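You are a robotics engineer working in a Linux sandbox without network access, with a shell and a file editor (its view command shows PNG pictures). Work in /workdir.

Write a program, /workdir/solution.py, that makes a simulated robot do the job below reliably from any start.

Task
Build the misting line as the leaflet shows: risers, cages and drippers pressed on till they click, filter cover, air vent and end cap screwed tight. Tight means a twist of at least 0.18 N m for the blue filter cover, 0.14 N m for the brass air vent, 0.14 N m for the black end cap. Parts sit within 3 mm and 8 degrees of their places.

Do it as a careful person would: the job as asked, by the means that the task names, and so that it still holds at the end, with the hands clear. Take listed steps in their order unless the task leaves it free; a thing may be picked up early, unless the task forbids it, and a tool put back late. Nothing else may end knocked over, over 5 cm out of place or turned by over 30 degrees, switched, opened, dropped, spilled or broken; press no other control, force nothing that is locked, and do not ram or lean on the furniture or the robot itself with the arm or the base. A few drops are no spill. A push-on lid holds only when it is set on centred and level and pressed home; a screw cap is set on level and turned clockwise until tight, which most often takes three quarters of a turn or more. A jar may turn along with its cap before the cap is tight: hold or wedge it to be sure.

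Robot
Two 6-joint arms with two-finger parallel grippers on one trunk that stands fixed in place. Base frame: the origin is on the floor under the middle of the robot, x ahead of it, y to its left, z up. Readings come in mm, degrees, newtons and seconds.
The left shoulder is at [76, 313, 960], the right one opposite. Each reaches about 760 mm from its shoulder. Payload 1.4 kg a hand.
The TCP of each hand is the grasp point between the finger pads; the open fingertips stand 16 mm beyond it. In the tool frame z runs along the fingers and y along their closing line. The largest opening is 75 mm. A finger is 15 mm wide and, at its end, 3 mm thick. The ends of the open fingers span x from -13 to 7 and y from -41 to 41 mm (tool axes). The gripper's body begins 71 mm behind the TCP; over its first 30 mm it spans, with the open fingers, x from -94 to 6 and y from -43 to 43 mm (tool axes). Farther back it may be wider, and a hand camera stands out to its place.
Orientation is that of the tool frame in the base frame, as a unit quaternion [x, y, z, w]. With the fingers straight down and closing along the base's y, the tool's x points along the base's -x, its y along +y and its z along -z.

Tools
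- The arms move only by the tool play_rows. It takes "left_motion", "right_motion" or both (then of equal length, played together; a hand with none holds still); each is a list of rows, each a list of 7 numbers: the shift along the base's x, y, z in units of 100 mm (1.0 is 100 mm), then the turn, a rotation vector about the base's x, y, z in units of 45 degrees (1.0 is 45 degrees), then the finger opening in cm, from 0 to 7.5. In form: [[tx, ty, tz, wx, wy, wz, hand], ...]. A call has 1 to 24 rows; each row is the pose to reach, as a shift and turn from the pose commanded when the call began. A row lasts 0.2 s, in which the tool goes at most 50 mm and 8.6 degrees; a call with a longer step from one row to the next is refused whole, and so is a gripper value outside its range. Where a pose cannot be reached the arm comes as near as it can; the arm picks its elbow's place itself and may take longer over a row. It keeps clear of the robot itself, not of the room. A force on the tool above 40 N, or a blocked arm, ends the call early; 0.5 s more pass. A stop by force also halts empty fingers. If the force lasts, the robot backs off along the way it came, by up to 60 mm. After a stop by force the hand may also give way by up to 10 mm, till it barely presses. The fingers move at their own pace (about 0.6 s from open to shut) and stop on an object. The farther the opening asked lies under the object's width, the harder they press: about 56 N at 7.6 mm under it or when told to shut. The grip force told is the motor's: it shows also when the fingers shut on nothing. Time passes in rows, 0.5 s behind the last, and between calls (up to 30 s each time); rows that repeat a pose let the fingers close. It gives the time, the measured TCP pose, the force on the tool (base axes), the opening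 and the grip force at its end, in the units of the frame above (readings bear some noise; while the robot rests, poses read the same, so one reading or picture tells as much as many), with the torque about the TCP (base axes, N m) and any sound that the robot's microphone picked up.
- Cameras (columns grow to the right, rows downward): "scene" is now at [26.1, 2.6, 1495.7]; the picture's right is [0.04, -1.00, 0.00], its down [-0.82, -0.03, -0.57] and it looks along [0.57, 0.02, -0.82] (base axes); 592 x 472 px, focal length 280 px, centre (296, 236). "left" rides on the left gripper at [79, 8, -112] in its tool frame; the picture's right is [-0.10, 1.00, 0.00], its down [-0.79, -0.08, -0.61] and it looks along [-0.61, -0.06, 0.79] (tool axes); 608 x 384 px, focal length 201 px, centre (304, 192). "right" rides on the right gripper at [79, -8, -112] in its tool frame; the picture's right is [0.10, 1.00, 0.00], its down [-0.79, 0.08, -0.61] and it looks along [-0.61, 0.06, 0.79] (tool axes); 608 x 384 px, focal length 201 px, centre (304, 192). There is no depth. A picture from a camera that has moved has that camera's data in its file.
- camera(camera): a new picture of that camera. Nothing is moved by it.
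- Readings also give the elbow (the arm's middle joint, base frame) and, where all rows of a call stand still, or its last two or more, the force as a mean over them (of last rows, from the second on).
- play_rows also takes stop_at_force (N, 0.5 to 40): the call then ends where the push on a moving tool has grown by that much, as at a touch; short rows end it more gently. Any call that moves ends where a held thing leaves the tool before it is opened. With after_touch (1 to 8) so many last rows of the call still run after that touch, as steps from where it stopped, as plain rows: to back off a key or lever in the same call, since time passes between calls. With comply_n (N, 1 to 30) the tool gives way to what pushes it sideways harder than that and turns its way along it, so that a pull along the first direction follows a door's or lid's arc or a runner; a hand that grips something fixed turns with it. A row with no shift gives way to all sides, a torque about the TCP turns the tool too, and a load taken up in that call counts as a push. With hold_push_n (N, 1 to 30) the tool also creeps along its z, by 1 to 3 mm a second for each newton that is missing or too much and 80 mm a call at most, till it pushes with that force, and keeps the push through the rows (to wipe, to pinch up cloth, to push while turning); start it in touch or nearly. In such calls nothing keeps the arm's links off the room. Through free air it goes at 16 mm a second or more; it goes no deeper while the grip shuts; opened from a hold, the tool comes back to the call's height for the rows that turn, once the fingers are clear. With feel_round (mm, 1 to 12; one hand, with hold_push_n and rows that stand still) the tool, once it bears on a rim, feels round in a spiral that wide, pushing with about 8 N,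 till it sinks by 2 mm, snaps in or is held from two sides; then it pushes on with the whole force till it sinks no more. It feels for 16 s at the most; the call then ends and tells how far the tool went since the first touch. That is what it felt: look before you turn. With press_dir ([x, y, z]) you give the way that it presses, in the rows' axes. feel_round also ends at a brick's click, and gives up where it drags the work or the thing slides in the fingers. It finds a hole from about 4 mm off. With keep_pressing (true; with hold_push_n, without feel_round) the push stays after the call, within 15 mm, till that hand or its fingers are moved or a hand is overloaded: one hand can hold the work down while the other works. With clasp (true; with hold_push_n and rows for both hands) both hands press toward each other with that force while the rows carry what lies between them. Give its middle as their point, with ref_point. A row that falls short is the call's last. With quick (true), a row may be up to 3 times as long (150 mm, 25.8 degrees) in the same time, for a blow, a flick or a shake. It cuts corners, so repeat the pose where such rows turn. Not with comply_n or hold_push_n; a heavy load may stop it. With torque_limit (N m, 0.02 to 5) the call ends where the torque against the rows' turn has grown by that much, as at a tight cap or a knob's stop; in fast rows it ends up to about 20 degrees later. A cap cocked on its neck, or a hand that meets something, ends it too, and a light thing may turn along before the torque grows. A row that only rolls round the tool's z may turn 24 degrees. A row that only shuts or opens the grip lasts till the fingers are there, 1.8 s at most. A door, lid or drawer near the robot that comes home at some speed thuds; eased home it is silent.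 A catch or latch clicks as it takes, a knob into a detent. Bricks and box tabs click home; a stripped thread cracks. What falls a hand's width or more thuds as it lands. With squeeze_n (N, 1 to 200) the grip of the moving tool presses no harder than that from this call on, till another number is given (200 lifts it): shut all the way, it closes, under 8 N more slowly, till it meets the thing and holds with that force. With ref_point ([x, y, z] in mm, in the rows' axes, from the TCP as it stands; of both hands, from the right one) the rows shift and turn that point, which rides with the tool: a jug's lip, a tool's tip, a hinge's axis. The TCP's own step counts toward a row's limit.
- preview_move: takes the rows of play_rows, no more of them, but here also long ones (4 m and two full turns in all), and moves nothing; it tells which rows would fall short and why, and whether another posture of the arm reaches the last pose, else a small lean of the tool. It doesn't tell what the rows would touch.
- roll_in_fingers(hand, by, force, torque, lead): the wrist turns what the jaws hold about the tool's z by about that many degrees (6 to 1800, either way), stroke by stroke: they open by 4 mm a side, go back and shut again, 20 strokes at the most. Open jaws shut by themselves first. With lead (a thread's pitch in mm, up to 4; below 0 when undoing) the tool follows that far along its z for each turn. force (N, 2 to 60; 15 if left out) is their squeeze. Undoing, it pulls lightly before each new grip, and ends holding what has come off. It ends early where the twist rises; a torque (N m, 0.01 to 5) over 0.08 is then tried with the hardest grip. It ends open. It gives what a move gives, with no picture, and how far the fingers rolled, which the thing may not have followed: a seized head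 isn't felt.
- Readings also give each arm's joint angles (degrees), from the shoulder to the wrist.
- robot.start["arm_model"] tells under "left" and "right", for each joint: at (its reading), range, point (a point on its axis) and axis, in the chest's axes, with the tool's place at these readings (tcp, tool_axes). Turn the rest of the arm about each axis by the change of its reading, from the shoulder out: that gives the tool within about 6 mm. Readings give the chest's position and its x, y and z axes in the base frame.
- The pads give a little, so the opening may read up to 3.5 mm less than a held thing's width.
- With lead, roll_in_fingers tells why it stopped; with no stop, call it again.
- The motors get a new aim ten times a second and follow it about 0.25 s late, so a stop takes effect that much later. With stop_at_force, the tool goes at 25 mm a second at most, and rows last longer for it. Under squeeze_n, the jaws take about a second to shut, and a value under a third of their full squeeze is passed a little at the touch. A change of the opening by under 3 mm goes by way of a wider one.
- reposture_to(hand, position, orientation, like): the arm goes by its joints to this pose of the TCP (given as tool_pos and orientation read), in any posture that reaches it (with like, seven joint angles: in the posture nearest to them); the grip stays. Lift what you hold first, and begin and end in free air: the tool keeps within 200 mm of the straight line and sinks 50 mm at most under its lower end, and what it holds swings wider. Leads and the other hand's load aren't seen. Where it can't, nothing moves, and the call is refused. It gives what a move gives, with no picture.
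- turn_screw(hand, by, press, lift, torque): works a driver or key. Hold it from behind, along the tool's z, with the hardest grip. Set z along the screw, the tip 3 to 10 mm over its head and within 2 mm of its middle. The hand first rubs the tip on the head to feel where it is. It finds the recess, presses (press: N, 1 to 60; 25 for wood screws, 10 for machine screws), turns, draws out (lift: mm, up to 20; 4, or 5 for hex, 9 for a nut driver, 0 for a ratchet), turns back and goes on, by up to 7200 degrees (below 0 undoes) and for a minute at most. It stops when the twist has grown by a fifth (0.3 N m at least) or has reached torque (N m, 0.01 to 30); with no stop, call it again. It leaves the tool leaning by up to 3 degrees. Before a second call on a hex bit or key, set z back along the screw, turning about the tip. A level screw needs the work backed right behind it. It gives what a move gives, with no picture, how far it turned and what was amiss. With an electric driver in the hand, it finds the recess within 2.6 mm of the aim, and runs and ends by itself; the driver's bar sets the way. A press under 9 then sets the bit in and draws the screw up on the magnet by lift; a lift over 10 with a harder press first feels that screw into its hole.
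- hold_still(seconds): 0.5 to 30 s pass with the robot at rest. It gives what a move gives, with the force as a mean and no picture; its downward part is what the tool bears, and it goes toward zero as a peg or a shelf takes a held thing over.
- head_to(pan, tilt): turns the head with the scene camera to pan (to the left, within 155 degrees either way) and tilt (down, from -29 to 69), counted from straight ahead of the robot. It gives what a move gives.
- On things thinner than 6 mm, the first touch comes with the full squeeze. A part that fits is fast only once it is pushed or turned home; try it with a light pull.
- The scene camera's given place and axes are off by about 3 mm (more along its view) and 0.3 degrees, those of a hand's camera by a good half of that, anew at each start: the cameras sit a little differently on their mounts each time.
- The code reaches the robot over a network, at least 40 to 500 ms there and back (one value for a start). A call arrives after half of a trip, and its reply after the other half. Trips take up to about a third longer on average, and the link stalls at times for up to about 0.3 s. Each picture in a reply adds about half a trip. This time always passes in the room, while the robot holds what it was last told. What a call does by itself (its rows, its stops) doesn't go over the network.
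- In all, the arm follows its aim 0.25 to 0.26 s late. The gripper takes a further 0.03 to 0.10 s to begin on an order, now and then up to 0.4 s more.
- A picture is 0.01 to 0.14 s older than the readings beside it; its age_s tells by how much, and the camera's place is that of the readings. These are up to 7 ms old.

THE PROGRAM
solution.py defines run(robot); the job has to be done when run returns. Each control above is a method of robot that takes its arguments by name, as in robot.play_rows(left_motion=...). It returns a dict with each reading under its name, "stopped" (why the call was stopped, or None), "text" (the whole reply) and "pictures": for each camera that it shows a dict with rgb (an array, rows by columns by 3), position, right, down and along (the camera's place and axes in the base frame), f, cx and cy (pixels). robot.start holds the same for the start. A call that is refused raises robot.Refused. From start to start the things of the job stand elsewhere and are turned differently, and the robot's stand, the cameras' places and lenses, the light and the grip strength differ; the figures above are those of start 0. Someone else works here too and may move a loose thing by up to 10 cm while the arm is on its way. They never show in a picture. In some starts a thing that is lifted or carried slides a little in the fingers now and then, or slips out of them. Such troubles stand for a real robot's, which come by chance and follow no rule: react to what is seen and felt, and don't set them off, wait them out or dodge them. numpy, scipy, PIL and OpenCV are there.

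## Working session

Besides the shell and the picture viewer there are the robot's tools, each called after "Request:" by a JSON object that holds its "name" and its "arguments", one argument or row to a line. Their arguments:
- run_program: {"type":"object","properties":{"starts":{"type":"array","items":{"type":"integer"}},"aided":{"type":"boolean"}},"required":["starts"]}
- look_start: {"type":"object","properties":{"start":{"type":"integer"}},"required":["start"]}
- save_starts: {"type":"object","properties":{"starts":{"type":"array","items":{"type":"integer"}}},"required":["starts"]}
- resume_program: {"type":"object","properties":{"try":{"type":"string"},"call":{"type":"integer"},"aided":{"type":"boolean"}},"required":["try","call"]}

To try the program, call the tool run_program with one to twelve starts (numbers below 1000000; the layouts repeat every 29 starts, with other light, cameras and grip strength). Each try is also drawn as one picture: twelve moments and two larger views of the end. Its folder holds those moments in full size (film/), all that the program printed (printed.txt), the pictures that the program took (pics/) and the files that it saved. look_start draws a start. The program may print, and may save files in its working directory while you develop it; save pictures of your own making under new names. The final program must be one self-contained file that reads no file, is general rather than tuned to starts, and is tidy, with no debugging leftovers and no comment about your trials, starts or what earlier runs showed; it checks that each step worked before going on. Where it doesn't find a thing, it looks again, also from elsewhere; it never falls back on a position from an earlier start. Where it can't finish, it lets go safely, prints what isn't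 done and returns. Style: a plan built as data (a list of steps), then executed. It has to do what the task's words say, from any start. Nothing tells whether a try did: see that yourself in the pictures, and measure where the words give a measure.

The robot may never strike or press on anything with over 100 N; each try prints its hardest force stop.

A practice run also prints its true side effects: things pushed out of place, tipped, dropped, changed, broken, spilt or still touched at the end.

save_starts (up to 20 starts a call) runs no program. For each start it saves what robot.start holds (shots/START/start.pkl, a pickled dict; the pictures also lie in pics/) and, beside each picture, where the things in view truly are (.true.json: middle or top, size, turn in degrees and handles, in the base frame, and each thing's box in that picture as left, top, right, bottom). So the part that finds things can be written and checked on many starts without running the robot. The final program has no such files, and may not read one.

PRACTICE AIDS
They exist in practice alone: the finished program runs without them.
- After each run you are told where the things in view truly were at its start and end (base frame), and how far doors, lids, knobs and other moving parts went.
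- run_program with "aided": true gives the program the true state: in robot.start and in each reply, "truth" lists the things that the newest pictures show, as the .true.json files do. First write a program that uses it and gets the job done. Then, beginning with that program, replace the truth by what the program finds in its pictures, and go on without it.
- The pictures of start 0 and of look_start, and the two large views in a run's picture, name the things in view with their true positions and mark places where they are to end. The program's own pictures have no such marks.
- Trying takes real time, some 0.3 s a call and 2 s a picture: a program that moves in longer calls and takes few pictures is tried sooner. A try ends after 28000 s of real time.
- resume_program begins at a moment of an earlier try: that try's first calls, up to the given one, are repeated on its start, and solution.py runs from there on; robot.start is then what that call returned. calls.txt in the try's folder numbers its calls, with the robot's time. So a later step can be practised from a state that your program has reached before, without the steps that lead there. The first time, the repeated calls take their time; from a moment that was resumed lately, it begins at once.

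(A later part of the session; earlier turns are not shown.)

```bash
cd /workdir/dev; cat src/3_vision.py src/4_world.py
```

```text
# ---------------------------------------------------------------- pictures

CHANNELS = np.array([[0.577, 0.577, 0.577], [1.2, 0, -1.2], [-0.7, 1.4, -0.7]], np.float32)

# The stretches of outline that a picture should show of one body: place, normal, the colour step
# across it, which side the body lies on, and how the place follows a small move of the body.
Outline = namedtuple("Outline", "uv normal step side slope")
Fit = namedtuple("Fit", "score twist info pull")
FINGERS = (0, 1)    # the numbers of the hands' fingers among the solids


def picture_pose(picture):
    u, _, v = np.linalg.svd(np.c_[picture["right"], picture["down"], picture["along"]])
    return pose(picture["position"], u @ v)


class View:
    """A picture, with its colours balanced on the table's top."""

    def __init__(self, picture, camera):
        self.camera, self.pose, self.f = camera, camera.pose, picture["f"]
        self.centre = np.array([picture["cx"], picture["cy"]]) - 0.5
        self.corner = np.array(picture["rgb"].shape[1::-1]) - 1
        self.rgb = self.balanced(np.asarray(picture["rgb"], np.float32))
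        self.light = cv2.GaussianBlur((self.rgb / 255) ** 2.2, (0, 0), 0.6)
        self.slopes = {}

    def balanced(self, rgb):
        tone = np.log((rgb[2::4, 2::4] + 1) / TABLE_TOP)
        rays = self.rays(np.argwhere(tone[..., 0] < np.inf)[:, ::-1] * 4 + 2).reshape(tone.shape)
        floor = self.pose[:3, 3] + rays * (TABLE - self.pose[2, 3]) / np.minimum(rays[..., 2:], -0.01)
        table = (np.abs(floor[..., :2] - [550, 0]) < [200, 500]).all(2)
        gain = np.zeros(3)
        for tint, bright in ((0.35, 0.55), (0.15, 0.4), (0.09, 0.35)):
            plain = table & (np.ptp(tone - gain, axis=2) < tint) & (np.abs((tone - gain).mean(2)) < bright)
            gain = np.median(tone[plain], axis=0) if plain.sum() > 60 else gain
        near = cv2.GaussianBlur(np.dstack([(tone - gain) * plain[..., None], plain]), (0, 0), 5)
        gain = gain + near[..., :3] / (near[..., 3:] + 0.03)
        return rgb * cv2.resize(np.exp(-gain).astype(np.float32), rgb.shape[1::-1])

    def project(self, points):
        c = (points - self.pose[:3, 3]) @ self.pose[:3, :3]
        return c[..., :2] / np.maximum(c[..., 2:], 1) * self.f + self.centre, c[..., 2]

    def shows(self, points):
        uv, ahead = self.project(points)
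        return (ahead > 20).all() and (uv > 0).all() and (uv < self.corner).all()

    def rays(self, uv):
        return unit(np.c_[(uv - self.centre) / self.f, np.ones(len(uv))]) @ self.pose[:3, :3].T

    def slope(self, points, T):
        """Pixels that points move by, for a small shift and turn of the frame T."""
        c = carry(inverse(self.pose), points)
        lens = np.concatenate([np.broadcast_to(np.eye(2), (len(c), 2, 2)), -(c[:, :2] / c[:, 2:])[:, :, None]], 2)
        shift = lens * (self.f / c[:, 2, None, None]) @ self.pose[:3, :3].T @ T[:3, :3]
        return np.concatenate([shift, np.cross(carry(inverse(T), points)[:, None], shift)], 2)

    def match(self, line, uv, reach):
        """Offset along the normal, and quality, of the edge that lies nearest to each place."""
        s = np.arange(-reach - 0.5, reach + 0.6, 0.5)
        at, along = uv[:, None] + s[:, None] * line.normal[:, None], line.normal[:, None, ::-1] * [1, -1]
        light = sum(cv2.remap(self.light, (at + k * along).astype(np.float32), None, cv2.INTER_CUBIC,
                              borderMode=cv2.BORDER_REPLICATE) for k in (-1, 0, 1))
        light = np.maximum(light / 3, 1e-5)
        seen, wanted = 255 * light ** (1 / 2.2) @ CHANNELS.T, line.step @ CHANNELS.T
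        quality = likeness(seen[:, 2:] - seen[:, :-2], wanted[:, None], 0.12)
        edge = np.einsum("nsc,nc->ns", light[:, 2:] - light[:, :-2], wanted @ CHANNELS / (light.mean(1) + 0.01) ** 0.55)
        peak = (edge[:, 1:-1] >= edge[:, :-2]) & (edge[:, 1:-1] > edge[:, 2:])
        rank = peak * quality[:, 1:-1] * np.exp(-1.4 * (s[2:-2] / reach) ** 2)
        i, j = np.arange(len(uv)), rank.argmax(1) + 1
        a, b, c = edge[i, j - 1], edge[i, j], edge[i, j + 1]
        offset = s[j + 1] + 0.25 * np.clip((a - c) / np.minimum(a - 2 * b + c, -1e-9), -1, 1)
        before, after = light[i, j - 1].mean(1), light[i, j + 3].mean(1)
        bloom = 0.3 * (after - before) / (after + before)       # bright things look larger than they are
        return offset + bloom, quality[i, j] * (rank.max(1) > 0.02)

    def search(self, line, cov, rng, tries=400):
        """The move of a body, within cov, that lays its outline best on the picture's edges."""
        some = rng.permutation(len(line.uv))[:250]
        uv, normal, wanted = line.uv[some], line.normal[some].astype(np.float32), line.step[some] @ CHANNELS.T
        values, vectors = np.linalg.eigh(cov)
        root = vectors * np.sqrt(np.abs(values))
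        slope = (line.slope[some] @ root).reshape(-1, 6).T
        blur = np.sqrt((slope ** 2).sum() / len(uv)) / 2
        best, width = np.zeros((1, 6)), 1.3
        for count in (tries, tries // 2, tries // 3, tries // 4):
            z = np.vstack([best, best[rng.integers(len(best), size=count)] + width * rng.normal(size=(count, 6))])
            x, y = np.clip(uv + 0.5 + (z @ slope).reshape(len(z), -1, 2), 0, self.corner).astype(int).transpose(2, 0, 1)
            both = self.gradients(int(np.clip(blur * width, 1, 4)))[y, x]
            across = both[..., :3] * normal[:, :1] + both[..., 3:] * normal[:, 1:]
            fits = likeness(across, wanted.astype(np.float32), 0.15, np.linalg.norm(both, axis=2))
            best, width = z[np.argsort(0.002 * (z * z).sum(1) - fits.mean(1))[:6]], width * 0.42
        return root @ best[0]

    def gradients(self, blur):
        if blur not in self.slopes:
            down, right = np.gradient(cv2.GaussianBlur(self.rgb @ CHANNELS.T, (0, 0), blur) * 2 * blur, axis=(0, 1))
            self.slopes[blur] = np.dstack([right, down])
        return self.slopes[blur]

    def settle(self, line, twist, cov):
        """Fits a body's outline from a first guess; also tells how much the picture knows of its pose."""
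        rows = np.einsum("nk,nkj->nj", line.normal, line.slope)
        rows = np.c_[rows, 0.15 * line.side, 0.06 * line.normal]    # the whole outline may be swollen or displaced
        prior = np.eye(9)
        prior[:6, :6] = np.linalg.inv(cov + spread(0.02, 0.02, 0.02, 0.02))
        x = np.r_[twist, 0, 0, 0]
        for reach, tolerance in ((2.5, 1.2), (2, 0.7), (1.5, 0.5), (1.5, 0.4)):
            shift = line.slope @ x[:6]
            offset, quality = self.match(line, line.uv + shift, reach)
            offset += (shift * line.normal).sum(1)
            for _ in range(2):
                weight = quality / (1 + ((offset - rows @ x) / tolerance / 1.5) ** 2) ** 2
                weight *= min(1, 120 / (weight.sum() + 1)) / 0.35 ** 2
                info, pull = rows.T * weight @ rows, rows.T * weight @ offset
                x = np.linalg.solve(info + prior, pull)
        close = np.minimum(quality / 0.5, 1) * np.exp(-((offset - rows @ x) / 0.8) ** 2)
        through = info[:6, 6:] @ np.linalg.inv(info[6:, 6:] + np.eye(3))
        return Fit(close @ contrast(line) / (contrast(line).sum() + 100), x[:6],
                   info[:6, :6] - through @ info[6:, :6], pull[:6] - through @ pull[6:])

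    def fit(self, line, cov, rng, enough=0.62):
        best = self.settle(line, np.zeros(6), cov)
        if best.score < enough:
            best = max(best, self.settle(line, self.search(line, cov, rng), cov), key=lambda fit: fit.score)
        return best


def contrast(line):
    return np.minimum(np.linalg.norm(line.step, axis=1), 70)


def likeness(seen, wanted, share, strength=None):
    """0 to 1: how well a colour gradient agrees with the expected step."""
    size = np.linalg.norm(wanted, axis=-1)
    along = np.maximum((seen * wanted).sum(-1) / size, 0)
    strength = np.linalg.norm(seen, axis=-1) if strength is None else strength
    return (along / (strength + 2)) ** 2 * np.tanh(along / (4 + share * size))


def resemblance(rgb, colour):
    """0 to 1 for each pixel: how much more it looks like the colour than like the table."""
    def nearness(colour, luma, chroma):
        d = np.log((rgb + 12) / np.add(colour, 12, dtype=np.float32))
        mean = d.mean(-1)
        return np.exp(-0.5 * (((d - mean[..., None]) ** 2).sum(-1) / chroma ** 2 + (mean / luma) ** 2))

    near = nearness(colour, 0.3, 0.08 + 0.45 * np.log(np.add(colour, 12)).std())
    return near / (near + nearness(TABLE_TOP, 0.25, 0.06) + 0.15)


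def cast(solids, eye, rays):
    """Distance, number and colour of the first of the solids, (pieces, pose), that each ray meets."""
    depth = np.where(rays[:, 2] < -0.02, (TABLE - eye[2]) / np.minimum(rays[:, 2], -0.02), 1e4)
    who, rgb = np.full(len(rays), -1), np.tile(np.array(TABLE_TOP, float), (len(rays), 1))
    for number, (pieces, T) in enumerate(solids):
        o, d = carry(inverse(T), eye), rays @ T[:3, :3]
        for piece in pieces:
            to = piece.middle - o
            clear = to @ to - piece.size ** 2
            near = np.flatnonzero(d @ to > (np.sqrt(clear) if clear > 0 else -np.inf))
            if len(near):
                t, colour, normal = piece.hit(o, d[near])
                first = t < depth[near]
                near = near[first]
                depth[near], who[near] = t[first], number
                rgb[near] = colour[first] * (0.72 + piece.sky * normal[first] @ T[2, :3])[:, None]
    return depth, who, rgb


def outlines(view, solids, numbers):
    """For each numbered solid, the Outline that the view should show, or None."""
    eye, points, tangents, owner = view.pose[:3, 3], [np.zeros((0, 3))], [np.zeros((0, 3))], []
    for number in numbers:
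        pieces, T = solids[number]
        o = carry(inverse(T), eye)
        for piece in pieces:
            distance = max(np.linalg.norm(piece.middle - o) - piece.size / 2, 40)
            step = np.clip(piece.size * view.f / distance / 6, 1.2, 3.5) * distance / view.f
            for p, t in piece.outline(o, step):
                points.append(carry(T, p))
                tangents.append(t @ T[:3, :3].T)
                owner += [number] * len(p)
    points, tangents, owner = np.vstack(points), np.vstack(tangents), np.array(owner, int)
    uv, ahead = view.project(points)
    keep = (ahead > 20) & (uv > 4).all(1) & (uv < view.corner - 4).all(1)
    points, tangents, owner, uv = points[keep], tangents[keep], owner[keep], uv[keep]
    normal = unit(view.project(points + 0.01 * tangents)[0] - uv)[:, ::-1] * [-1, 1]
    across = uv + np.array([-1.6, -0.4, 0.4, 1.6])[:, None, None] * normal
    depth, who, rgb = (a.reshape(4, len(uv), *a.shape[1:]) for a in cast(solids, eye, view.rays(across.reshape(-1, 2))))
    distance, step = np.linalg.norm(points - eye, axis=1), rgb[2] - rgb[1]
    size, crowd = np.linalg.norm(step, axis=1), np.linalg.norm(rgb[[0, 3]] - rgb[[1, 2]], axis=2).max(0)
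    side = 1.0 * (who[1] == owner) - (who[2] == owner)
    clean = ((np.abs(depth[1:3].min(0) - distance) < 2 + 0.03 * distance) & (who[1:3] == owner).any(0)
             & (size > np.where(side, 14, 0.33 * np.linalg.norm(rgb[1:3], axis=2).max(0))) & (crowd < 0.45 * size))
    clean &= ~((who[1:3] != owner) & np.isin(who[1:3], FINGERS)).any(0)
    found = []
    for number in numbers:
        k = clean & (owner == number)
        found.append(Outline(uv[k], normal[k], step[k], side[k], view.slope(points[k], solids[number][1]))
                     if k.sum() >= 8 else None)
    return found


# ---------------------------------------------------------------- the model of the table

STANDING, IN_HOLE = spread(3, 0.1, 0.2, 2), spread(0.7, 0.2, 2.5)
WORK_AREA = np.mgrid[300:930:3, -540:540:3].transpose(1, 2, 0).astype(np.float32)


class Body:
    """A part, holder or camera whose pose, given in its parent's frame, the filter estimates."""
    jumps = 0  # DEV

    def __init__(self, world, kind):
        self.world, self.kind, self.pieces = world, kind, SHAPES.get(kind, [])
        self.slot = world.enrol(self, 6)
        self.parent = self.local = self.slack = self.score = self.home = None
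        self.misses, self.not_at, self.sure, self.fitted = 0, [], True, False

    @property
    def known(self):
        return self.local is not None and (self.parent is None or self.parent.known)

    @property
    def held(self):
        return any(arm.load is self for arm in self.world.arms)

    @property
    def pose(self):
        return self.parent.pose @ self.local if self.parent else self.local

    def put(self, parent, local, doubt, slack=None):
        """Sets the pose anew. The slack is how far it may jump from one picture to the next."""
        self.parent, self.local, self.slack = parent, local, doubt if slack is None else slack
        self.misses = 0
        self.world.cov[self.slot, :] = self.world.cov[:, self.slot] = 0
        self.loosen(doubt)

    def missed(self):
        """Whether the last picture should have shown the body, but showed neither it nor a part in it."""
        best = max(member.score or 0 for member, _ in self.family())
        return self.score is not None and best < (0.25 if self.sure else 0.45)

    def lose(self):
        self.parent = self.local = None
        self.fitted = False

    def loosen(self, doubt):
        self.world.cov[self.slot, self.slot] += doubt

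    def jacobian(self):
        J = self.parent.jacobian() if self.parent else np.zeros((6, len(self.world.cov)))
        J[:, self.slot] += adjoint(self.pose)
        return J

    def nudge(self, step):
        if self.local is not None:
            self.local = self.local @ pose(step[:3], rot(step[3:]))

    def family(self):
        """The body and the parts in it, each with its pose in the body's frame."""
        return [(self, np.eye(4))] + [(part, part.local) for part in self.world.bodies
                                      if part.parent is self and part.local is not None]


def joined(lines, frame):
    """The outlines of several bodies as one, moving with a common frame."""
    lines = [line._replace(slope=line.slope @ adjoint(inverse(body.pose) @ frame)) for body, line in lines]
    return Outline(*map(np.concatenate, zip(*lines)))


class World:
    """Everything the program believes, and the Kalman filter that corrects it."""

    def __init__(self):
        self.cov, self.members, self.arms = np.zeros((0, 0)), [], []
        self.rng = np.random.default_rng(0)
        self.bodies = [Body(self, kind) for kind in ["manifold", "leaflet", *PACKED, *LOOSE]]
        self.line, self.range = self.bodies[0], 220
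        for holder, parts in PACKED.items():
            for kind, x, z in parts:
                part = Body(self, kind)
                part.home = (self.of_kind(holder)[0], pose((x, 0, z)))
                part.put(*part.home, IN_HOLE)
                self.bodies.append(part)

    def enrol(self, member, count):
        self.members.append(member)
        self.cov = np.pad(self.cov, (0, count))
        return slice(len(self.cov) - count, len(self.cov))

    def of_kind(self, kind):
        return [body for body in self.bodies if body.kind == kind]

    def nudge(self, step):
        for member in self.members:
            member.nudge(step[member.slot])

    def solids(self):
        """The bodies that have a pose, and their solids followed by those of the arms."""
        bodies = [arm.fingers for arm in self.arms] + [body for body in self.bodies if body.known]
        solids = [([lit(piece, -0.2) for piece in body.pieces] if body.held else body.pieces, body.pose)
                  for body in bodies]
        return bodies, solids + [solid for arm in self.arms for solid in arm.solids()]

    def sights(self, view):
        """Each body that the view should show, its outline, and how the states move it before the camera."""
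        bodies, solids = self.solids()
        own, camera = view.camera.parent, view.camera.jacobian()
        numbers = [i for i, body in enumerate(bodies)
                   if body.kind != "fingers" or body.parent is own and not own.load]
        seen = [(bodies[i], line) for i, line in zip(numbers, outlines(view, solids, numbers)) if line]
        seen.sort(key=lambda pair: (pair[0].kind != "fingers", pair[0].kind == "leaflet", pair[0] is not self.line,
                                    -len(pair[1].uv)))
        return [(body, line, adjoint(inverse(body.pose)) @ (body.jacobian() - camera)) for body, line in seen]

    def align(self, view):
        """A first correction of an unsure camera, from all that stands on the table together."""
        lines = [(body, line) for body, line, _ in self.sights(view)
                 if body.kind != "leaflet" and body.parent not in self.arms]
        if lines:
            whole = joined(lines, self.line.pose)
            H = adjoint(inverse(self.line.pose)) @ (self.line.jacobian() - view.camera.jacobian())
            cov = H @ self.cov @ H.T
            doubt = np.sqrt(np.median(np.einsum("nki,ij,nkj->n", whole.slope, cov, whole.slope)))
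            if doubt > 2:
                twist = view.search(whole, cov, self.rng, 2500 if doubt > 5 else 600)
                return self.cov @ H.T @ np.linalg.solve(cov + 1e-9 * np.eye(6), twist)
        return np.zeros(len(self.cov))

    def observe(self, view):
        """Corrects the model by one picture, and scores every body that it should show."""
        total = self.align(view) if self.line.known else np.zeros(len(self.cov))
        self.nudge(total)
        for _ in range(3):
            view.pose = view.camera.pose
            step, cov, shift = -total, self.cov.copy(), 0
            for body in self.bodies:
                body.score = None
            for body, line, H in self.sights(view):
                mean, doubt = H @ step, H @ cov @ H.T
                fit = view.fit(line, doubt + np.outer(mean, mean), self.rng)
                if body.slack.any() and fit.score < 0.8:
                    wide = doubt + np.outer(mean, mean) + body.slack
                    jump = view.fit(line, wide, self.rng)
                    odds = jump.twist @ np.linalg.solve(wide + 1e-6 * np.eye(6), jump.twist)
                    if jump.score - 0.015 * odds > max(fit.score + 0.1, 0.52):
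                        fit, doubt = jump, doubt + body.slack
                        cov[body.slot, body.slot] += body.slack
                        body.jumps += 1  # DEV
                if fit.score < 0.4:
                    body.score = fit.score if contrast(line).sum() > 600 else None
                    continue
                body.score = fit.score
                pull, gain = fit.pull - fit.info @ mean, np.linalg.inv(np.eye(6) + fit.info @ doubt)
                gain = cov @ H.T @ gain
                step = step + gain @ pull
                cov -= gain @ fit.info @ H @ cov
                shift = max(shift, np.abs(line.slope @ fit.twist).mean())
            self.nudge(step)
            total += step
            if shift < 0.8:
                break
        self.cov, view.pose = (cov + cov.T) / 2, view.camera.pose
        for body in self.bodies:
            if body.score is not None and not self.line.missed():
                body.misses = body.misses + 1 if body.missed() else 0

    def proposals(self, view, body, turns, count):
        """Free places on the table where the picture has the colours of the body, turned in one of these ways."""
        painted = np.zeros_like(view.rgb) + np.float32(TABLE_TOP)
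        for pieces, T in self.solids()[1]:
            for piece in pieces:
                uv, ahead = view.project(carry(T, piece.corners))
                if (ahead > 5).sum() > 2:
                    hull = cv2.convexHull(np.clip(uv[ahead > 5], -9000, 9000).round().astype(np.int32))
                    cv2.fillConvexPoly(painted, hull, VAGUE if piece.tone == PAPER else piece.tone)
        corners = np.vstack([piece.corners for piece in body.pieces])
        size, middle = np.ptp(corners, axis=0).max(), (corners.min(0) + corners.max(0)) / 2
        stride, centre = 1 if size < 100 else 2, [550, 0, TABLE]
        grid, maps, found = WORK_AREA[::stride, ::stride], {}, []
        floor = carry(inverse(view.pose), np.dstack([grid, 0 * grid[..., 0] + TABLE])).astype(np.float32)
        allowed = np.ones(grid.shape[:2], bool)
        if self.line.known and body.kind != "leaflet":
            place = carry(inverse(self.line.pose), np.dstack([grid, 0 * allowed]))
            allowed = (np.abs(place[..., 0] - 200) < self.range + 180) & (place[..., 1] < self.range)
        for spot in body.not_at:
            allowed &= np.linalg.norm(grid - spot, axis=2) > 12
        for R in turns:
            lift = UP * -(corners @ R.T)[:, 2].min() - (R @ middle) * [1, 1, 0]
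            score = np.zeros(grid.shape[:2], np.float32)
            for point, colour, weight in self.sample(body, pose(lift + centre, R), view.pose[:3, 3]):
                if colour not in maps:
                    free = np.nan_to_num(1 - resemblance(painted, colour) / 0.87)
                    maps[colour] = (resemblance(view.rgb, colour) * free + 0.15 * (1 - free)).astype(np.float32)
                c = floor + np.float32((point - centre) @ view.pose[:3, :3])
                uv = c[..., :2] / np.maximum(c[..., 2:], 1) * np.float32(view.f) + np.float32(view.centre)
                score += weight * cv2.remap(maps[colour], uv, None, cv2.INTER_LINEAR)
            score -= 0.7 * cv2.GaussianBlur(score, (0, 0), min(size, 90) / 3 / stride)
            peaks = (score == cv2.dilate(score, np.ones((9, 9)))) & (score > 0.12) & allowed
            found += [(s, pose(lift + [*xy, TABLE], R)) for s, xy in zip(score[peaks], grid[peaks])]
        found.sort(key=lambda pair: -pair[0])
        inside = middle + (corners[::3] - middle) * 0.7
        free = ((s, T) for s, T in found if self.room(carry(T, inside), floor=False).min() > -2
                and (body.kind not in PACKED or view.shows(carry(T, corners))))
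        return list(itertools.islice(free, count))

    def sample(self, body, T, eye):
        """Some points of the body and its parts that the eye sees, with their colours and weights."""
        solids, points, tones = [(member.pieces, T @ local) for member, local in body.family()], [], []
        pieces = [(number, piece, at) for number, (pieces, at) in enumerate(solids) for piece in pieces]
        for number, piece, at in pieces:
            mix = self.rng.dirichlet([0.6 / len(piece.corners) ** 0.5] * len(piece.corners), 150)
            rays = unit(carry(at, mix @ piece.corners) - eye)
            depth, who, rgb = cast([solids[number]], eye, rays)
            own = (who == 0) & (np.abs(np.log(rgb / piece.tone)).max(1) < 0.3)
            points += list((eye + rays * depth[:, None])[own][:max(36 // len(pieces), 2)])
            tones += [piece.tone] * (len(points) - len(tones))
        return [(point, tone, 1 / tones.count(tone) / len(set(tones))) for point, tone in zip(points, tones)]

    def trial(self, view, body, doubt):
        """Moves a body, with the parts in it, onto the nearest outline that fits. Gives the score."""
        members, score = [member for member, _ in body.family()], 0
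        for _ in range(2):
            bodies, solids = self.solids()
            lines = outlines(view, solids, [bodies.index(member) for member in members])
            if any(lines):
                whole = joined([pair for pair in zip(members, lines) if pair[1]], body.pose)
                fit = view.fit(whole, doubt, self.rng, 0.85)
                body.nudge(fit.twist)
                score = fit.score
        return score

    def find_at_home(self, view, part):
        """Tells whether a missing part is in its holder."""
        if part.home and part.home[0].known:
            part.put(*part.home, IN_HOLE)
            part.sure = self.trial(view, part, 2 * IN_HOLE) > 0.55
            if not part.sure:
                part.lose()
        return part.known

    def find(self, view, body, lying=False):
        """Looks for one body, whose place isn't sure, all over a picture. Tells whether it was found."""
        if lying:
            doubt, turns = spread(3, 3, 8), [rot(UP * a * DEG) @ rot([0, 90 * DEG, 0]) for a in range(0, 360, 20)]
        else:
            doubt, turns = STANDING, [rot(UP * yaw * DEG) for yaw in YAWS.get(body.kind, [0])]
        before, body.parent, body.local = (body.parent, body.local), None, None
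        best = (0.9 if body.kind in YAWS else 1.22 if view.camera.parent else 1.12, None)
        for colour, body.local in self.proposals(view, body, turns, 12 if lying else 6):
            score = self.trial(view, body, doubt * (9 if body.kind == "leaflet" else 1.7))
            if score > 0.5 and score + colour > best[0]:
                best = (score + colour, body.local)
        body.parent, body.local = before
        if best[1] is not None and not (body.known and np.linalg.norm(gap(body.pose, best[1])[:3]) < 5):
            body.put(None, best[1], doubt, 0 * doubt if body is self.line else doubt)
        body.sure = best[1] is not None and (body.kind in YAWS or view.camera.parent is not None)
        body.best = best[0]  # DEV
        return best[1] is not None

    def room(self, points, ignore=(), floor=True):
        """Each point's distance, up to 30, from the table and from all bodies but the ignored ones."""
        least = np.minimum(points[:, 2] - TABLE, 30) if floor else np.full(len(points), 30.0)
        low, high = points.min(0), points.max(0)
        for body in self.bodies:
            if body.known and body not in ignore:
                T = body.pose
                for piece in body.pieces:
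                    middle, reach = carry(T, piece.middle), (piece.size + 30) ** 2
                    if ((middle - np.clip(middle, low, high)) ** 2).sum() < reach:
                        near = np.flatnonzero(((points - middle) ** 2).sum(1) < reach)
                        if len(near):
                            least[near] = np.minimum(least[near], piece.distance(carry(inverse(T), points[near])))
        return least
```

```bash
cd /workdir/dev; cat src/5_arm.py src/6_rig.py
```

```text
# ---------------------------------------------------------------- the arms

JOINTS = [0, 1, 3, 4, 5, 6]     # the third of the seven readings belongs to no joint
FRICTION = np.radians([0.13, 0.45, 0.15, 0.2, 0.2, 0.15])       # how far each joint trails its aim
STIFFNESS = np.array([80, 80, 80, 10, 10, 10])      # N m per radian


class Chain:
    """The nominal kinematics of one arm."""

    def __init__(self, start, side):
        model = start["arm_model"][side]
        chest = pose(start["chest position"], np.transpose(start["chest axes"]))
        self.zero, self.limits = np.radians(model["at"])[JOINTS], np.radians(model["range"])[JOINTS]
        self.points = carry(chest, model["point"])[JOINTS]
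        self.axes = unit(np.array(model["axis"])[JOINTS] @ chest[:3, :3].T)
        u, _, v = np.linalg.svd(chest[:3, :3] @ np.transpose(model["tool_axes"]))
        self.tool = pose(carry(chest, model["tcp"]), u @ v)
        self.span = np.linalg.norm(np.diff(self.points[1:4], axis=0), axis=1).sum()

    def forward(self, q):
        """The tool's pose, and a point on each joint's axis with its direction."""
        R, t, points, axes = np.eye(3), np.zeros(3), [], []
        for point, axis, angle in zip(self.points, self.axes, q - self.zero):
            points.append(R @ point + t)
            axes.append(R @ axis)
            R = R @ rot(axis * angle)
            t = points[-1] - R @ point
        return pose(t, R) @ self.tool, np.array(points), np.array(axes)

    def solve(self, T, q=None):
        """Joint angles for a pose, or None."""
        if q is None:
            q = np.array([self.heading(T[:3, 3]) * self.axes[0, 2], 0.7, 1.4, 0.5, 1.57, 0])
        if np.linalg.norm(carry(T @ inverse(self.tool), self.points[3]) - self.points[1]) > self.span + 110:
            return None
        weight = np.array([1, 1, 1, 200, 200, 200])
        for _ in range(16):
            now, points, axes = self.forward(q)
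            error = gap(now, T) * weight
            if np.abs(error).max() < 0.03:
                return q
            J = np.c_[np.cross(axes, now[:3, 3] - points), axes].T * weight[:, None]
            step = np.linalg.solve(J.T @ J + 4 * np.eye(6), J.T @ error)
            q = np.clip(q + step * min(1, 0.5 / np.abs(step).max()), *self.limits.T)
        return None

    def heading(self, point):
        return np.arctan2(*(point - self.points[0])[1::-1])

    def weights(self, q):
        """The torque of gravity on each joint, roughly, in N m."""
        tool, points, axes = self.forward(q)
        masses = [(2, points[1:3].mean(0), 1.3), (3, points[2:4].mean(0), 1.0), (4, points[4], 0.4),
                  (5, points[5], 0.35), (6, carry(tool, [-35, 0, -95]), 0.75)]
        levers = np.cross(axes, UP)
        return sum(0.00981 * kg * (np.arange(6) < n) * (levers * (at - points)).sum(1) for n, at, kg in masses)


class Arm:
    """Where one hand truly is: its readings, and the joints' offset, play and sag and the stand's shift."""

    parent, known = None, True
    PLAY = 0.12 * DEG

    def __init__(self, world, start, side):
        self.world, self.side, self.chain = world, side, Chain(start, side)
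        self.slot, self.errors = world.enrol(self, 21), np.zeros(21)
        self.errors[15] = 0.4 * DEG
        world.cov[self.slot, self.slot] = np.diag(np.r_[
            np.radians([0.4, 0.6, 0.7, 2.5, 1.2, 2.5]), [self.PLAY] * 6, np.radians([0, 0.06, 0.1, 0.3, 0.3, 0.3]),
            7, 7, 5] ** 2)
        self.fingers, self.camera, self.load = Body(world, "fingers"), Body(world, "camera"), None
        self.fingers.put(self, np.eye(4), np.zeros((6, 6)))
        self.q, self.width, self.bias, self.pictures = np.radians(start[side + "_joint angles"])[JOINTS], None, 0, 0
        self.update(start)
        R = self.reading[:3, :3].T @ picture_pose(start["pictures"][side])[:3, :3]
        self.mount = pose((79, 7.7 if side == "left" else -7.7, -112.4), R)
        self.camera.put(self, self.mount, spread(1.2, 2.2, 0.2, 0.2))
        self.opening, self.lead, self.gripped = self.width, np.zeros(6), None
        world.arms.append(self)

    def update(self, reply):
        """Takes in the readings of a reply; joints that have moved have a new play."""
        side, cov = self.side, self.world.cov
        self.told = pose(reply[side + "_tool_pos"], Rotation.from_quat(reply[side + "_orientation"]).as_matrix())
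        self.reading = pose(self.bias + np.zeros(3)) @ self.told
        self.force, self.torque = np.array(reply[side + "_force"]), np.array(reply[side + "_torque"])
        before, self.q = self.q, np.radians(reply[side + "_joint angles"])[JOINTS]
        travel = np.abs(self.q - before)
        kept, play = np.exp(-travel / (1.5 * DEG)), self.slot.start + np.arange(6, 12)
        self.errors[6:12] *= kept
        cov[play] *= kept[:, None]
        cov[:, play] *= kept
        cov[play, play] += (1 - kept ** 2) * self.PLAY ** 2
        cov[play - 6, play - 6] += travel * (0.08 * DEG) ** 2
        if self.width is None or abs(reply[side + "_width"] - self.width) > 0.15:
            self.width = reply[side + "_width"]
            self.fingers.pieces, self.rest = hand_shape(self.width)
        self.refresh()

    def pictured(self, picture):
        """A picture's own pose is the newest reading; it also shows the bias of the others."""
        self.reading = picture_pose(picture) @ inverse(self.mount)
        self.pictures += 1
        self.bias = self.bias + (self.reading[:3, 3] - self.told[:3, 3] - self.bias) / min(self.pictures, 10)
        self.refresh()

    def bend(self, q):
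        return self.errors[:6] + self.errors[6:12] + self.errors[12:18] * self.chain.weights(q)

    def refresh(self):
        bent, self.joints, self.axes = self.chain.forward(self.q + self.bend(self.q))
        self.joints += self.errors[18:]
        self.pose = pose(self.errors[18:]) @ bent @ inverse(self.chain.forward(self.q)[0]) @ self.reading

    def nudge(self, step):
        self.errors += step
        self.refresh()

    def jacobian(self):
        J, twists = np.zeros((6, len(self.world.cov))), np.c_[np.cross(self.joints, self.axes), self.axes].T
        J[:, self.slot] = np.c_[twists, twists, twists * self.chain.weights(self.q), np.eye(6, 3)]
        return J

    def solids(self):
        return [(self.rest, self.pose), ([rod(VAGUE, *self.joints[i:i + 2], 55) for i in (1, 2)], np.eye(4))]

    def pose_at(self, q):
        return pose(self.errors[18:]) @ self.chain.forward(q + self.bend(q))[0]

    def angles(self, T, near=None, margin=1.0):
        """The joint readings at which the hand truly has the pose T, or None if that is too near a limit."""
        q = self.chain.solve(pose(-self.errors[18:]) @ T, None if near is None else near + self.bend(near))
        if q is not None:
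            q = q - self.bend(q - self.bend(q))
            low, high = self.chain.limits.T + margin * np.radians([[3, 3, 18, 3, 8, 3], [-3, -3, -3, -3, -8, -3]])
            if (q > low).all() and (q < high).all():
                return q
        return None

    def here(self):
        q = self.angles(self.pose, self.q, margin=-1)
        return self.q if q is None else q

    def aims(self, path, gain):
        """The present aim of the joints, and those along a path, which lead it by what friction takes."""
        q, lead = self.here(), self.lead
        aims = [q + lead]
        for goal in path:
            lead = np.clip(lead + gain * (goal - q), -FRICTION, FRICTION)
            aims.append(goal + lead)
            q = goal
        return aims

    def along(self, q, poses, margin=0.1):
        """Joint readings from q on through a list of poses, or None."""
        path = [q]
        for T in poses:
            path.append(self.angles(T, path[-1], margin))
            if path[-1] is None:
                return None
        return path[1:]

    def straight(self, q, target, speed=30, margin=0.3):
        start = self.pose_at(q)
        step = gap(start, target)
        rows = max(np.linalg.norm(step[:3]) / speed, np.linalg.norm(step[3:]) / (6.5 * DEG))
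        return self.along(q, [moved(start, share * step) for share in eased(rows)], margin)

    def sweep(self, q, goal):
        """Joint readings along an even turn of all joints from q to goal."""
        poses = [self.chain.forward(q + (goal - q) * share)[0] for share in np.linspace(0, 1, 7)]
        steps = np.array([gap(a, b) for a, b in zip(poses, poses[1:])])
        rows = 6 * max(np.linalg.norm(steps[:, :3], axis=1).max() / 36,
                       np.linalg.norm(steps[:, 3:], axis=1).max() / (6.5 * DEG))
        return [q + (goal - q) * share for share in eased(rows)]

    def nodded(self, q, rise):
        """Joint readings with the hand that much higher, by the shoulder alone: no other joint can stick."""
        tool, points, axes = self.chain.forward(q)
        return q + np.eye(6)[1] * rise / np.cross(axes[1], tool[:3, 3] - points[1])[2]

    def strain(self, q, force):
        """How far the joints' aims must lead q for the hand to push down with that force at the pinch."""
        tool, points, axes = self.chain.forward(q)
        return np.cross(axes, carry(tool, PINCH) - points) @ -UP * force / 1000 / STIFFNESS

    def hold(self, part, local, canted=False):
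        """The fingers have centred the part between them. It can still slide, and turn about the pinch."""
        def play(slide, side, roll, pitch):
            at_pinch = adjoint(pose(UP * GRIPS[part.kind][0]))
            return at_pinch @ np.diag([slide, side, slide, roll * DEG, pitch * DEG, 0]) ** 2 @ at_pinch.T

        if canted:
            part.put(self, local, play(1.5, 1.5, 5, 5), play(3, 3, 12, 12))
        else:
            up = unit(local[:3, 2] * [1, 0, 1])
            part.put(self, pose(local[:3, 3] * [1, 0, 1], np.c_[np.cross([0, 1, 0], up), [0, 1, 0], up]),
                     play(0.6, 0.25, 1.0, 1.5), play(2.5, 0.2, 1.0, 6))
        self.load, self.gripped, part.fitted = part, part.local, False

    def points(self, width=None):
        """Points on the hand and on what it holds, in the tool's frame."""
        points = [hand_points(round(self.width if width is None else width))]
        if self.load:
            points += [carry(self.load.local, piece.corners) for piece in self.load.pieces]
        return np.vstack(points)


def eased(rows):
    """Shares of a way, at most 1 / rows apart, that start and end gently."""
    steps = np.array([0.5] + [1] * max(int(rows), 1) + [0.6, 0.25])
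    return steps.cumsum() / steps.sum()


# ---------------------------------------------------------------- moving and looking

HEAD_POSES = ((0, 52), (8, 56), (-8, 48))
# For each hand, the places that it looks at, in the manifold's frame.
LOOKOUTS = (((80, -90), (-70, -90), (170, -170), (-90, 40), (130, 40)),
            ((320, -90), (480, -20), (230, -170), (480, -170), (330, 50)))


class Trouble(Exception):
    """Something went wrong that another attempt may mend."""


class Rig:
    """The robot's controls, kept in step with the model."""

    def __init__(self, robot):
        self.robot, self.world = robot, World()
        self.arms = [Arm(self.world, robot.start, side) for side in ("left", "right")]
        self.head, self.heard, self.surveyed = Body(self.world, "camera"), "", False

    def call(self, name, **arguments):
        try:
            reply = getattr(self.robot, name)(**arguments)
        except self.robot.Refused as refusal:
            raise Trouble(f"{name} was refused: {refusal}")
        if name != "camera":
            for arm in self.arms:
                arm.update(reply)
        self.heard += str(reply.get("heard", ""))
        return reply

    def turn_head(self, pan, tilt):
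        self.call("head_to", pan=pan, tilt=tilt)
        self.head.local = None

    def look(self, arm=None):
        """Takes a picture with a hand's camera, or the head's, and corrects the model by it."""
        name = arm.side if arm else "scene"
        picture = self.call("camera", camera=name)["pictures"][name]
        if arm:
            arm.pictured(picture)
        elif not self.head.known:
            self.head.put(None, picture_pose(picture), spread(2.5, 3.5, 0.35, 0.35))
        view = View(picture, arm.camera if arm else self.head)
        self.world.observe(view)
        return view

    def send(self, arm, steps, opening=None, **options):
        """Plays rows given as shift and turn from the commanded pose."""
        arm.opening = float(np.clip(arm.opening if opening is None else opening, 0, 75))
        rows = [[*map(float, np.r_[step[:3] / 100, step[3:] / (45 * DEG)]), arm.opening / 10] for step in steps]
        return self.call("play_rows", **{arm.side + "_motion": rows}, **options)

    def follow(self, arm, path, opening=None, lead=2.5, bearing=0, **options):
        """Moves through a list of joint readings; a stop on the way is a Trouble unless an option asks for one."""
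        if path is None:
            raise Trouble("out of reach")
        for first in range(0, len(path), 24):
            aims = arm.aims(path[first:first + 24], lead)
            if bearing:
                aims[1:] = [q + arm.strain(q, bearing) for q in aims[1:]]
            poses = [arm.chain.forward(q)[0] for q in aims]
            reply = self.send(arm, [gap(poses[0], T) for T in poses[1:]], opening, **options)
            arm.lead = aims[-1] - arm.here() if bearing else np.clip(aims[-1] - arm.here(), -FRICTION, FRICTION)
            if reply["stopped"]:
                arm.lead = np.zeros(6)
                if not options:
                    raise Trouble(f"the {arm.side} arm was stopped: {reply['stopped']}")
                break
        return reply

    def push(self, arm, q, force):
        """Aims at joint readings, and so far beyond them that the hand bears straight down there with the force."""
        start, strain = arm.here() + arm.lead, arm.strain(q, force)
        aim = q + strain + np.clip(strain, -FRICTION, FRICTION) * (STIFFNESS > 10)
        poses = [arm.chain.forward(start + (aim - start) * share)[0] for share in (0, *eased(4))]
        reply = self.send(arm, [gap(poses[0], T) for T in poses[1:]])
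        arm.lead = aim - arm.here()
        if reply["stopped"]:
            raise Trouble(f"the {arm.side} arm was stopped: {reply['stopped']}")

    def nod(self, arm, rise):
        q = arm.here()
        self.follow(arm, [arm.nodded(q, rise * share) for share in eased(2)])

    def relax(self, arm):
        """Takes the strain off the arm: the pose that it has becomes its aim."""
        self.call("reposture_to", hand=arm.side, position=arm.told[:3, 3].tolist(),
                  orientation=Rotation.from_matrix(arm.told[:3, :3]).as_quat().tolist(),
                  like=np.insert(arm.q / DEG, 2, 0).tolist())
        arm.lead = np.zeros(6)

    def move(self, arm, target, speed=30, opening=None, **options):
        return self.follow(arm, arm.straight(arm.here(), target, speed, margin=0.1), opening, **options)

    def settle(self, arm, target, level, height, tries=5):
        """Corrects the soft arm step by step until it rests at the target."""
        for _ in range(tries):
            error = gap(arm.pose, target() if callable(target) else target)
            if np.hypot(*error[:2]) < level and abs(error[2]) < height and np.linalg.norm(error[3:]) < 1.2 * DEG:
                return True
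            self.move(arm, moved(arm.pose, error * [0.65, 0.65, 0.5, 0.4, 0.4, 0.4]), 10, lead=0)
        return False

    def grip(self, arm, opening, squeeze=None):
        options = {"squeeze_n": squeeze} if squeeze else {}
        return self.send(arm, [np.zeros(6)] * 3, opening, **options)

    def travel(self, arm, target, opening=None):
        """Goes up, over and down to a pose in free air, above everything that stands loose."""
        world, q, goal = self.world, arm.here(), arm.angles(target, margin=0.3)
        points = arm.points(max(arm.width, opening or 0))
        tops = [carry(body.pose, piece.corners)[:, 2].max() for body in world.bodies for piece in body.pieces
                if body.known and body.kind != "leaflet" and not body.fitted and body is not arm.load]
        floor = max(tops, default=TABLE + 200) + 20
        if goal is None:
            raise Trouble("out of reach")
        for extra in (0, 25, 50, 80, 120):
            up, down = (self.lifted(arm, at, points, floor + extra) for at in (q, goal))
            over = arm.sweep(up[-1], down[-1])
            if all(world.room(carry(arm.pose_at(at), points), [arm.load]).min() > 11 for at in over[1:-2]):
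                if len(up) > 1:
                    self.follow(arm, up[1:])
                return self.follow(arm, arm.sweep(arm.here(), down[-1]) + down[::-1], opening)
        raise Trouble("no free way")

    @staticmethod
    def lifted(arm, q, points, floor):
        """The way straight up from q until the points are above the floor, leaning forward where reach runs out."""
        T = arm.pose_at(q)
        rise = floor - carry(T, points)[:, 2].min()
        if rise > 3:
            for lean in (0, 5, 10, 20):
                top = moved(raised(T, rise), np.r_[0, 0, 0, -T[:3, 1] * lean * DEG])
                path = arm.straight(q, top)
                if path:
                    return [q] + path
        return [q]

    def park(self, arm):
        sign = 1 if arm.side == "left" else -1
        target = pose((320, 420 * sign, 1010), tool_axes(0, 25 * DEG))
        if np.linalg.norm(gap(arm.pose, target)[:3]) > 40:
            self.travel(arm, target)

    def clear_for(self, arm):
        for other in self.arms:
            if other is not arm:
                self.park(other)

    def viewpoint(self, arm, point, distance, swing=0.0):
        """A pose from which the hand's camera looks down at the point, past the fingers."""
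        for tilt in (20, 30, 40, 50, 60):
            R = tool_axes(arm.chain.heading(point) + swing, tilt * DEG)
            sight = unit(R @ arm.mount[:3, :3] @ [0, -0.5, 1])
            T = pose(point - sight * distance - R @ arm.mount[:3, 3], R)
            T = raised(T, max(0, TABLE + 125 - carry(T, arm.points())[:, 2].min()))
            for up, back in itertools.product((0, 40), (0, 40)):
                at = pose(-back * unit(sight * [1, 1, 0])) @ raised(T, up)
                if arm.angles(at) is not None and self.world.room(carry(at, arm.points()), [arm.load]).min() > 28:
                    return at
        return None

    def look_at(self, arm, point, distance):
        target = self.viewpoint(arm, point, distance)
        if target is not None:
            self.clear_for(arm)
            self.travel(arm, target)
            self.recognise(self.look(arm))

    def recognise(self, view, lying=False):
        """Looks for all bodies that are missing or in doubt; those that are seen not to be there are given up."""
        world = self.world
        loose = [body for body in world.bodies if not (body.fitted or body.held or body is world.line and body.known)
                 and (body.kind not in PACKED or any(part.parent is body for part in world.bodies))]
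        for body in loose:
            if body.known and body.misses > body.sure and not (body.parent and body.parent.misses):
                body.not_at = [] if body.sure else body.not_at[-3:] + [body.pose[:2, 3]]
                body.lose()
            elif view.camera.parent and (body.score or 0) > 0.5:
                body.sure = True
        for body in loose:
            if body.home:
                if body.local is None and body.home[0].known and not world.find_at_home(view, body):
                    world.find(view, body, lying)
            elif not body.known or body.missed() or not (body.sure or body.parent):
                world.find(view, body, lying)

    def survey(self):
        """Finds the kit with the head's camera, then measures it, and the arms, with the hands' cameras."""
        world = self.world
        for arm in self.arms:
            self.park(arm)
        for pan, tilt in HEAD_POSES:
            self.turn_head(pan, tilt)
            self.recognise(self.look())
            if world.line.known:
                break
        else:
            raise Trouble("the manifold isn't in sight")
        for arm, spots in zip(self.arms, LOOKOUTS):
            for distance, spot in zip((300, 260, 230), spots):
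                self.look_at(arm, carry(world.line.pose, [*spot, 0]), distance)
        self.surveyed = True
```

```bash
cd /workdir/dev; cat src/7_handling.py; cat drive.py
```

```text
# ---------------------------------------------------------------- picking and placing

# A hold is the pose of a part in the tool's frame; start and end are the hand's headings at the ends of a carry.
Way = namedtuple("Way", "cost part arm hold start end")
SWINGS = np.radians([0, 6, -6, 12, -12, 25, -25, 40, -40, 55, -55, 70, -70, 90, -90])
TILTS = np.radians([35, 40, 30, 45, 25, 50, 55, 20, 58, 61, 63, 65])
CANTS = np.radians([0, -30, 30])
GAPE = 13       # how much wider than a part the fingers open to take it
PARTING = 8     # and to let it go


def holding(kind, tilt, cant=0.0):
    """The hold on an upright part of fingers that lean like that."""
    R = tool_axes(0, tilt, cant)
    return inverse(pose(UP * GRIPS[kind][0] - R @ PINCH, R))


def bringing(hold, foot, heading):
    """The tool's pose that sets a part, held like that, upright with its foot there."""
    R = tool_axes(heading, 0)
    R = aiming(R @ hold[:3, 2], UP) @ R
    return pose(foot - R @ hold[:3, 3], R)


class Handler(Rig):
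    """Picks parts up and brings them to places."""

    def ease(self, arm, T, width, ignore, rise, bend=0):
        """How awkward it is to come straight down to a pose: 0 at best, None if it can't be done."""
        q = arm.angles(T)
        top = None if q is None else arm.angles(raised(T, rise), q)
        if top is None or q[2] < bend:
            return None
        points, share = hand_points(round(width)), 1.5
        need = np.minimum(0.2 + 0.12 * np.linalg.norm(points - PINCH - points * [0, 1, 0], axis=1), 11)
        for height in (0, 12, 30, 55, 85):
            share = min(share, (self.world.room(carry(raised(T, height), points), ignore) / need).min())
            if share < 0.5:
                return None
        return 1.5 - share + max(0.0, 60 - min(q[2], top[2]) / DEG) / 50

    def stance(self, arm, part, hold, foot, gape=GAPE, rise=40):
        """The cost and the heading of the best way to hold the part at a place, or None."""
        best, cant = None, np.arctan(-hold[1, 2] / hold[0, 2])
        for swing in SWINGS:
            heading, cost = arm.chain.heading(foot) + swing - cant, 0.25 * abs(swing)
            if best and cost > best[0]:
                break
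            awkward = self.ease(arm, bringing(hold, foot, heading), GRIPS[part.kind][1] + gape, [part], rise)
            if awkward is not None and (not best or cost + awkward < best[0]):
                best = (cost + awkward, heading)
        return best

    def way(self, parts, ending, source=None, cant=0.0):
        """The best Way to carry one of the parts; ending(arm, part, hold) gives the stance at the far end."""
        best = None
        for tilt, arm in itertools.product(TILTS, self.arms):
            cost, hold = 0.6 * abs(tilt - TILTS[0]), holding(parts[0].kind, tilt, cant)
            if best and cost > best.cost:
                continue
            starts = [(self.stance(arm, part, hold, part.pose[:3, 3] if source is None else source), part)
                      for part in parts]
            start, part = min([pair for pair in starts if pair[0]], key=lambda pair: pair[0], default=(None, None))
            end = start and ending(arm, part, hold)
            if end and (not best or cost + start[0] + end[0] < best.cost):
                best = Way(cost + start[0] + end[0], part, arm, hold, start[1], end[1])
        return best

    def stock(self, kind):
        return [part for part in self.world.of_kind(kind) if part.known and not part.fitted]

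    def search(self, kind):
        """Looks for parts of a kind, with the head's camera and then from one place after another with the hands'."""
        for arm in self.arms:
            self.park(arm)
        for pan, tilt in HEAD_POSES:
            self.turn_head(pan, tilt)
            self.recognise(self.look())
            if self.stock(kind):
                return self.stock(kind)
        for arm, spots in zip(self.arms, LOOKOUTS):
            for spot in spots:
                self.look_at(arm, carry(self.world.line.pose, [*spot, 0]), 230)
                if self.stock(kind):
                    return self.stock(kind)
        raise Trouble(f"no {kind} is in sight")

    def free_spots(self, part):
        """Places on the table with room around them, those in easiest reach of both hands first."""
        spots = np.array([(x, y, TABLE) for x in range(370, 560, 15) for y in range(-300, 301, 15)], float)
        room = np.min([self.world.room(spots + [x, y, 8], [part], floor=False)
                       for x, y in ((0, 0), (-25, 0), (0, 22), (0, -22))], axis=0)
        spots = spots[room > 27]
        return spots[np.argsort(np.linalg.norm(spots[:, :2] - [430, 0], axis=1))]

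    def relay(self, parts, ending):
        """A Way to a spot on the table from which a part can go on, with that spot."""
        for cant, part in itertools.product(CANTS, parts):
            if self.way([part], lambda *_: (0, 0), cant=cant):
                for spot in self.free_spots(part)[::5][:24]:
                    way = self.way([part], lambda arm, _, hold: self.stance(arm, part, hold, spot), cant=cant)
                    if way and self.way([part], ending, spot):
                        return way, spot
        raise Trouble(f"no way to bring a {parts[0].kind} to its place")

    def approach(self, way):
        """Brings the open fingers down around a part."""
        part, arm, (pinch, width) = way.part, way.arm, GRIPS[way.part.kind]
        above = height_of(part.kind) - pinch + 22

        def target(height=0.0):
            return bringing(way.hold, part.pose[:3, 3] + UP * height, way.start)

        self.clear_for(arm)
        self.travel(arm, target(above + 6), width + GAPE)
        planned = part.pose[:3, 3]
        self.recognise(self.look(arm))
        note('hover', part=part, moved=part.pose[:3, 3] - planned if part.known else None)  # DEV
        if not part.known or part.misses or np.linalg.norm(part.pose[:3, 3] - planned) > 8:
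            raise Trouble(f"the {part.kind} isn't where it was")
        self.settle(arm, target(above), 1.5, 5)
        self.move(arm, target(7), 12)
        self.settle(arm, target(1), 1.0, 1.5)
        self.look(arm)
        note('around', part=part, off=gap(arm.pose, target())[:3])  # DEV
        if part.missed():
            raise Trouble(f"the {part.kind} isn't between the fingers")
        self.settle(arm, target(), 0.8, 0.9)

    def pick(self, way):
        part, arm = way.part, way.arm
        self.approach(way)
        local, opening, canted = inverse(arm.pose) @ part.pose, arm.opening, abs(way.hold[1, 2]) > 0.1
        self.grip(arm, 0, 200)
        note('grip', width=arm.width)  # DEV
        if abs(arm.width + 1.4 - GRIPS[part.kind][1]) > (6 if canted else 2.4):
            self.grip(arm, opening)
            part.loosen(part.slack)
            raise Trouble(f"the grip on the {part.kind} is wrong")
        if part.parent and part.parent.kind in PACKED:
            part.parent.loosen(spread(1.5, 0, 0, 1))
        arm.hold(part, local, canted)
        self.move(arm, raised(arm.pose, 24), 8)
        self.inspect(arm)

    def inspect(self, arm):
        """Makes sure that the hand still holds its part, and measures how."""
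        part = arm.load
        before = part.local  # DEV
        if arm.width < GRIPS[part.kind][1] / 2:
            raise Trouble(f"the {part.kind} has slipped out")
        self.look(arm)
        if part.missed():
            note('unseen', part=part)  # DEV
            part.put(arm, arm.gripped, part.slack / 9, 4 * part.slack)
            self.look(arm)
            part.slack = part.slack / 4
        note('held', part=part, width=arm.width, shift=gap(before, part.local) * [1, 1, 1, 57, 57, 57])  # DEV

    def open_on(self, arm, part):
        self.relax(arm)
        self.grip(arm, max(GRIPS[part.kind][1], arm.width) + PARTING)
        arm.load = None

    def rise(self, arm, part):
        """Lifts the open fingers off a part, and looks at it."""
        self.move(arm, raised(arm.pose, height_of(part.kind) - GRIPS[part.kind][0] + 25), 10)
        self.look(arm)

    def set_down(self, arm, spot, heading):
        part = arm.load
        self.travel(arm, bringing(part.local, spot + UP * 22, heading))
        self.inspect(arm)
        self.move(arm, bringing(part.local, spot + UP * 3, heading), 8)
        self.settle(arm, bringing(part.local, spot + UP * 2, heading), 3, 2)
        self.push(arm, arm.nodded(arm.here(), TABLE - part.pose[2, 3]), 1.5)
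        self.open_on(arm, part)
        part.put(None, pose([*part.pose[:2, 3], TABLE]), STANDING)
        self.rise(arm, part)


"""dev driver: logs to log.txt, snapshots before each look and step"""
from harness import *
from main import *
LOG=None; G=None
def fmt(v):
    if isinstance(v,Body): return f'{v.kind}:{v.score or 0:.2f}'
    if isinstance(v,np.ndarray): return '['+' '.join(f'{x:.2f}'.rstrip('0').rstrip('.') if abs(x)<.995 else f'{x:.1f}' for x in v.ravel())+']'
    if isinstance(v,(float,np.floating)): return f'{v:.2f}'
    return str(v)
def note(tag,**k):
    print(f'  [{G.robot.n}] {tag}',' '.join(f'{a}={fmt(b)}' for a,b in k.items() if b is not None and not(isinstance(b,str) and not b)),file=LOG,flush=True)
_look=Rig.look
def look(self,arm=None):
    if isinstance(self.robot,Logged): snapshot(self,None)
    return _look(self,arm)
Rig.look=look
def fix(g):
    g.__class__=Fitter
    if not hasattr(g,'parts'): g.parts={'manifold':g.world.line}
    g.heard=''; g.surveyed=True
    for a in g.arms:
        if not hasattr(a,'gripped'): a.gripped=a.load and a.load.local
        if not hasattr(a,'lead'): a.lead=np.zeros(6)
        a.fingers.pieces,a.rest=hand_shape(a.width)
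    for b in g.world.bodies:
        b.pieces=SHAPES[b.kind]
        if not hasattr(b,'home'): b.home=None
    for k in PACKED: g.parts[k]=g.world.of_kind(k)[0]
    for b in g.world.members:
        if isinstance(b,Body) and b.slack is not None and np.ndim(b.slack)==1: b.slack=np.diag(b.slack**2)
    return g
def begin(robot,state=None):
    global LOG,G
    LOG=open('log.txt','w'); main.note=note
    G=fix(restore(robot,*state)) if state else Fitter(Logged(robot))
    return G
def drive(robot,state=None,steps=None):
    g=begin(robot,state); t0=time.time(); c0=time.process_time()
    try:
        if not state: g.survey(); note('survey',missing=[b.kind for b in g.world.bodies if not b.known])
        for step in PLAN:
            if step.name in g.parts or steps and not any(s in step.name for s in steps) or step.host not in g.parts: continue
            snapshot(g,None); print(f'## {step.name} state {g.robot.n} t={g.robot.last["t"]} real={time.time()-t0:.0f} cpu={time.process_time()-c0:.0f}',file=LOG,flush=True)
            if not g.carry_out(step):
                print('NOT DONE',step.name)
                g.leave()
        snapshot(g,None)
        g.leave()
    except Exception: traceback.print_exc(file=sys.stdout); traceback.print_exc(file=LOG)
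    print(f'## end state {g.robot.n} t={g.robot.last["t"]} real={time.time()-t0:.0f} cpu={time.process_time()-c0:.0f}',file=LOG,flush=True)
    g.robot.save()
```

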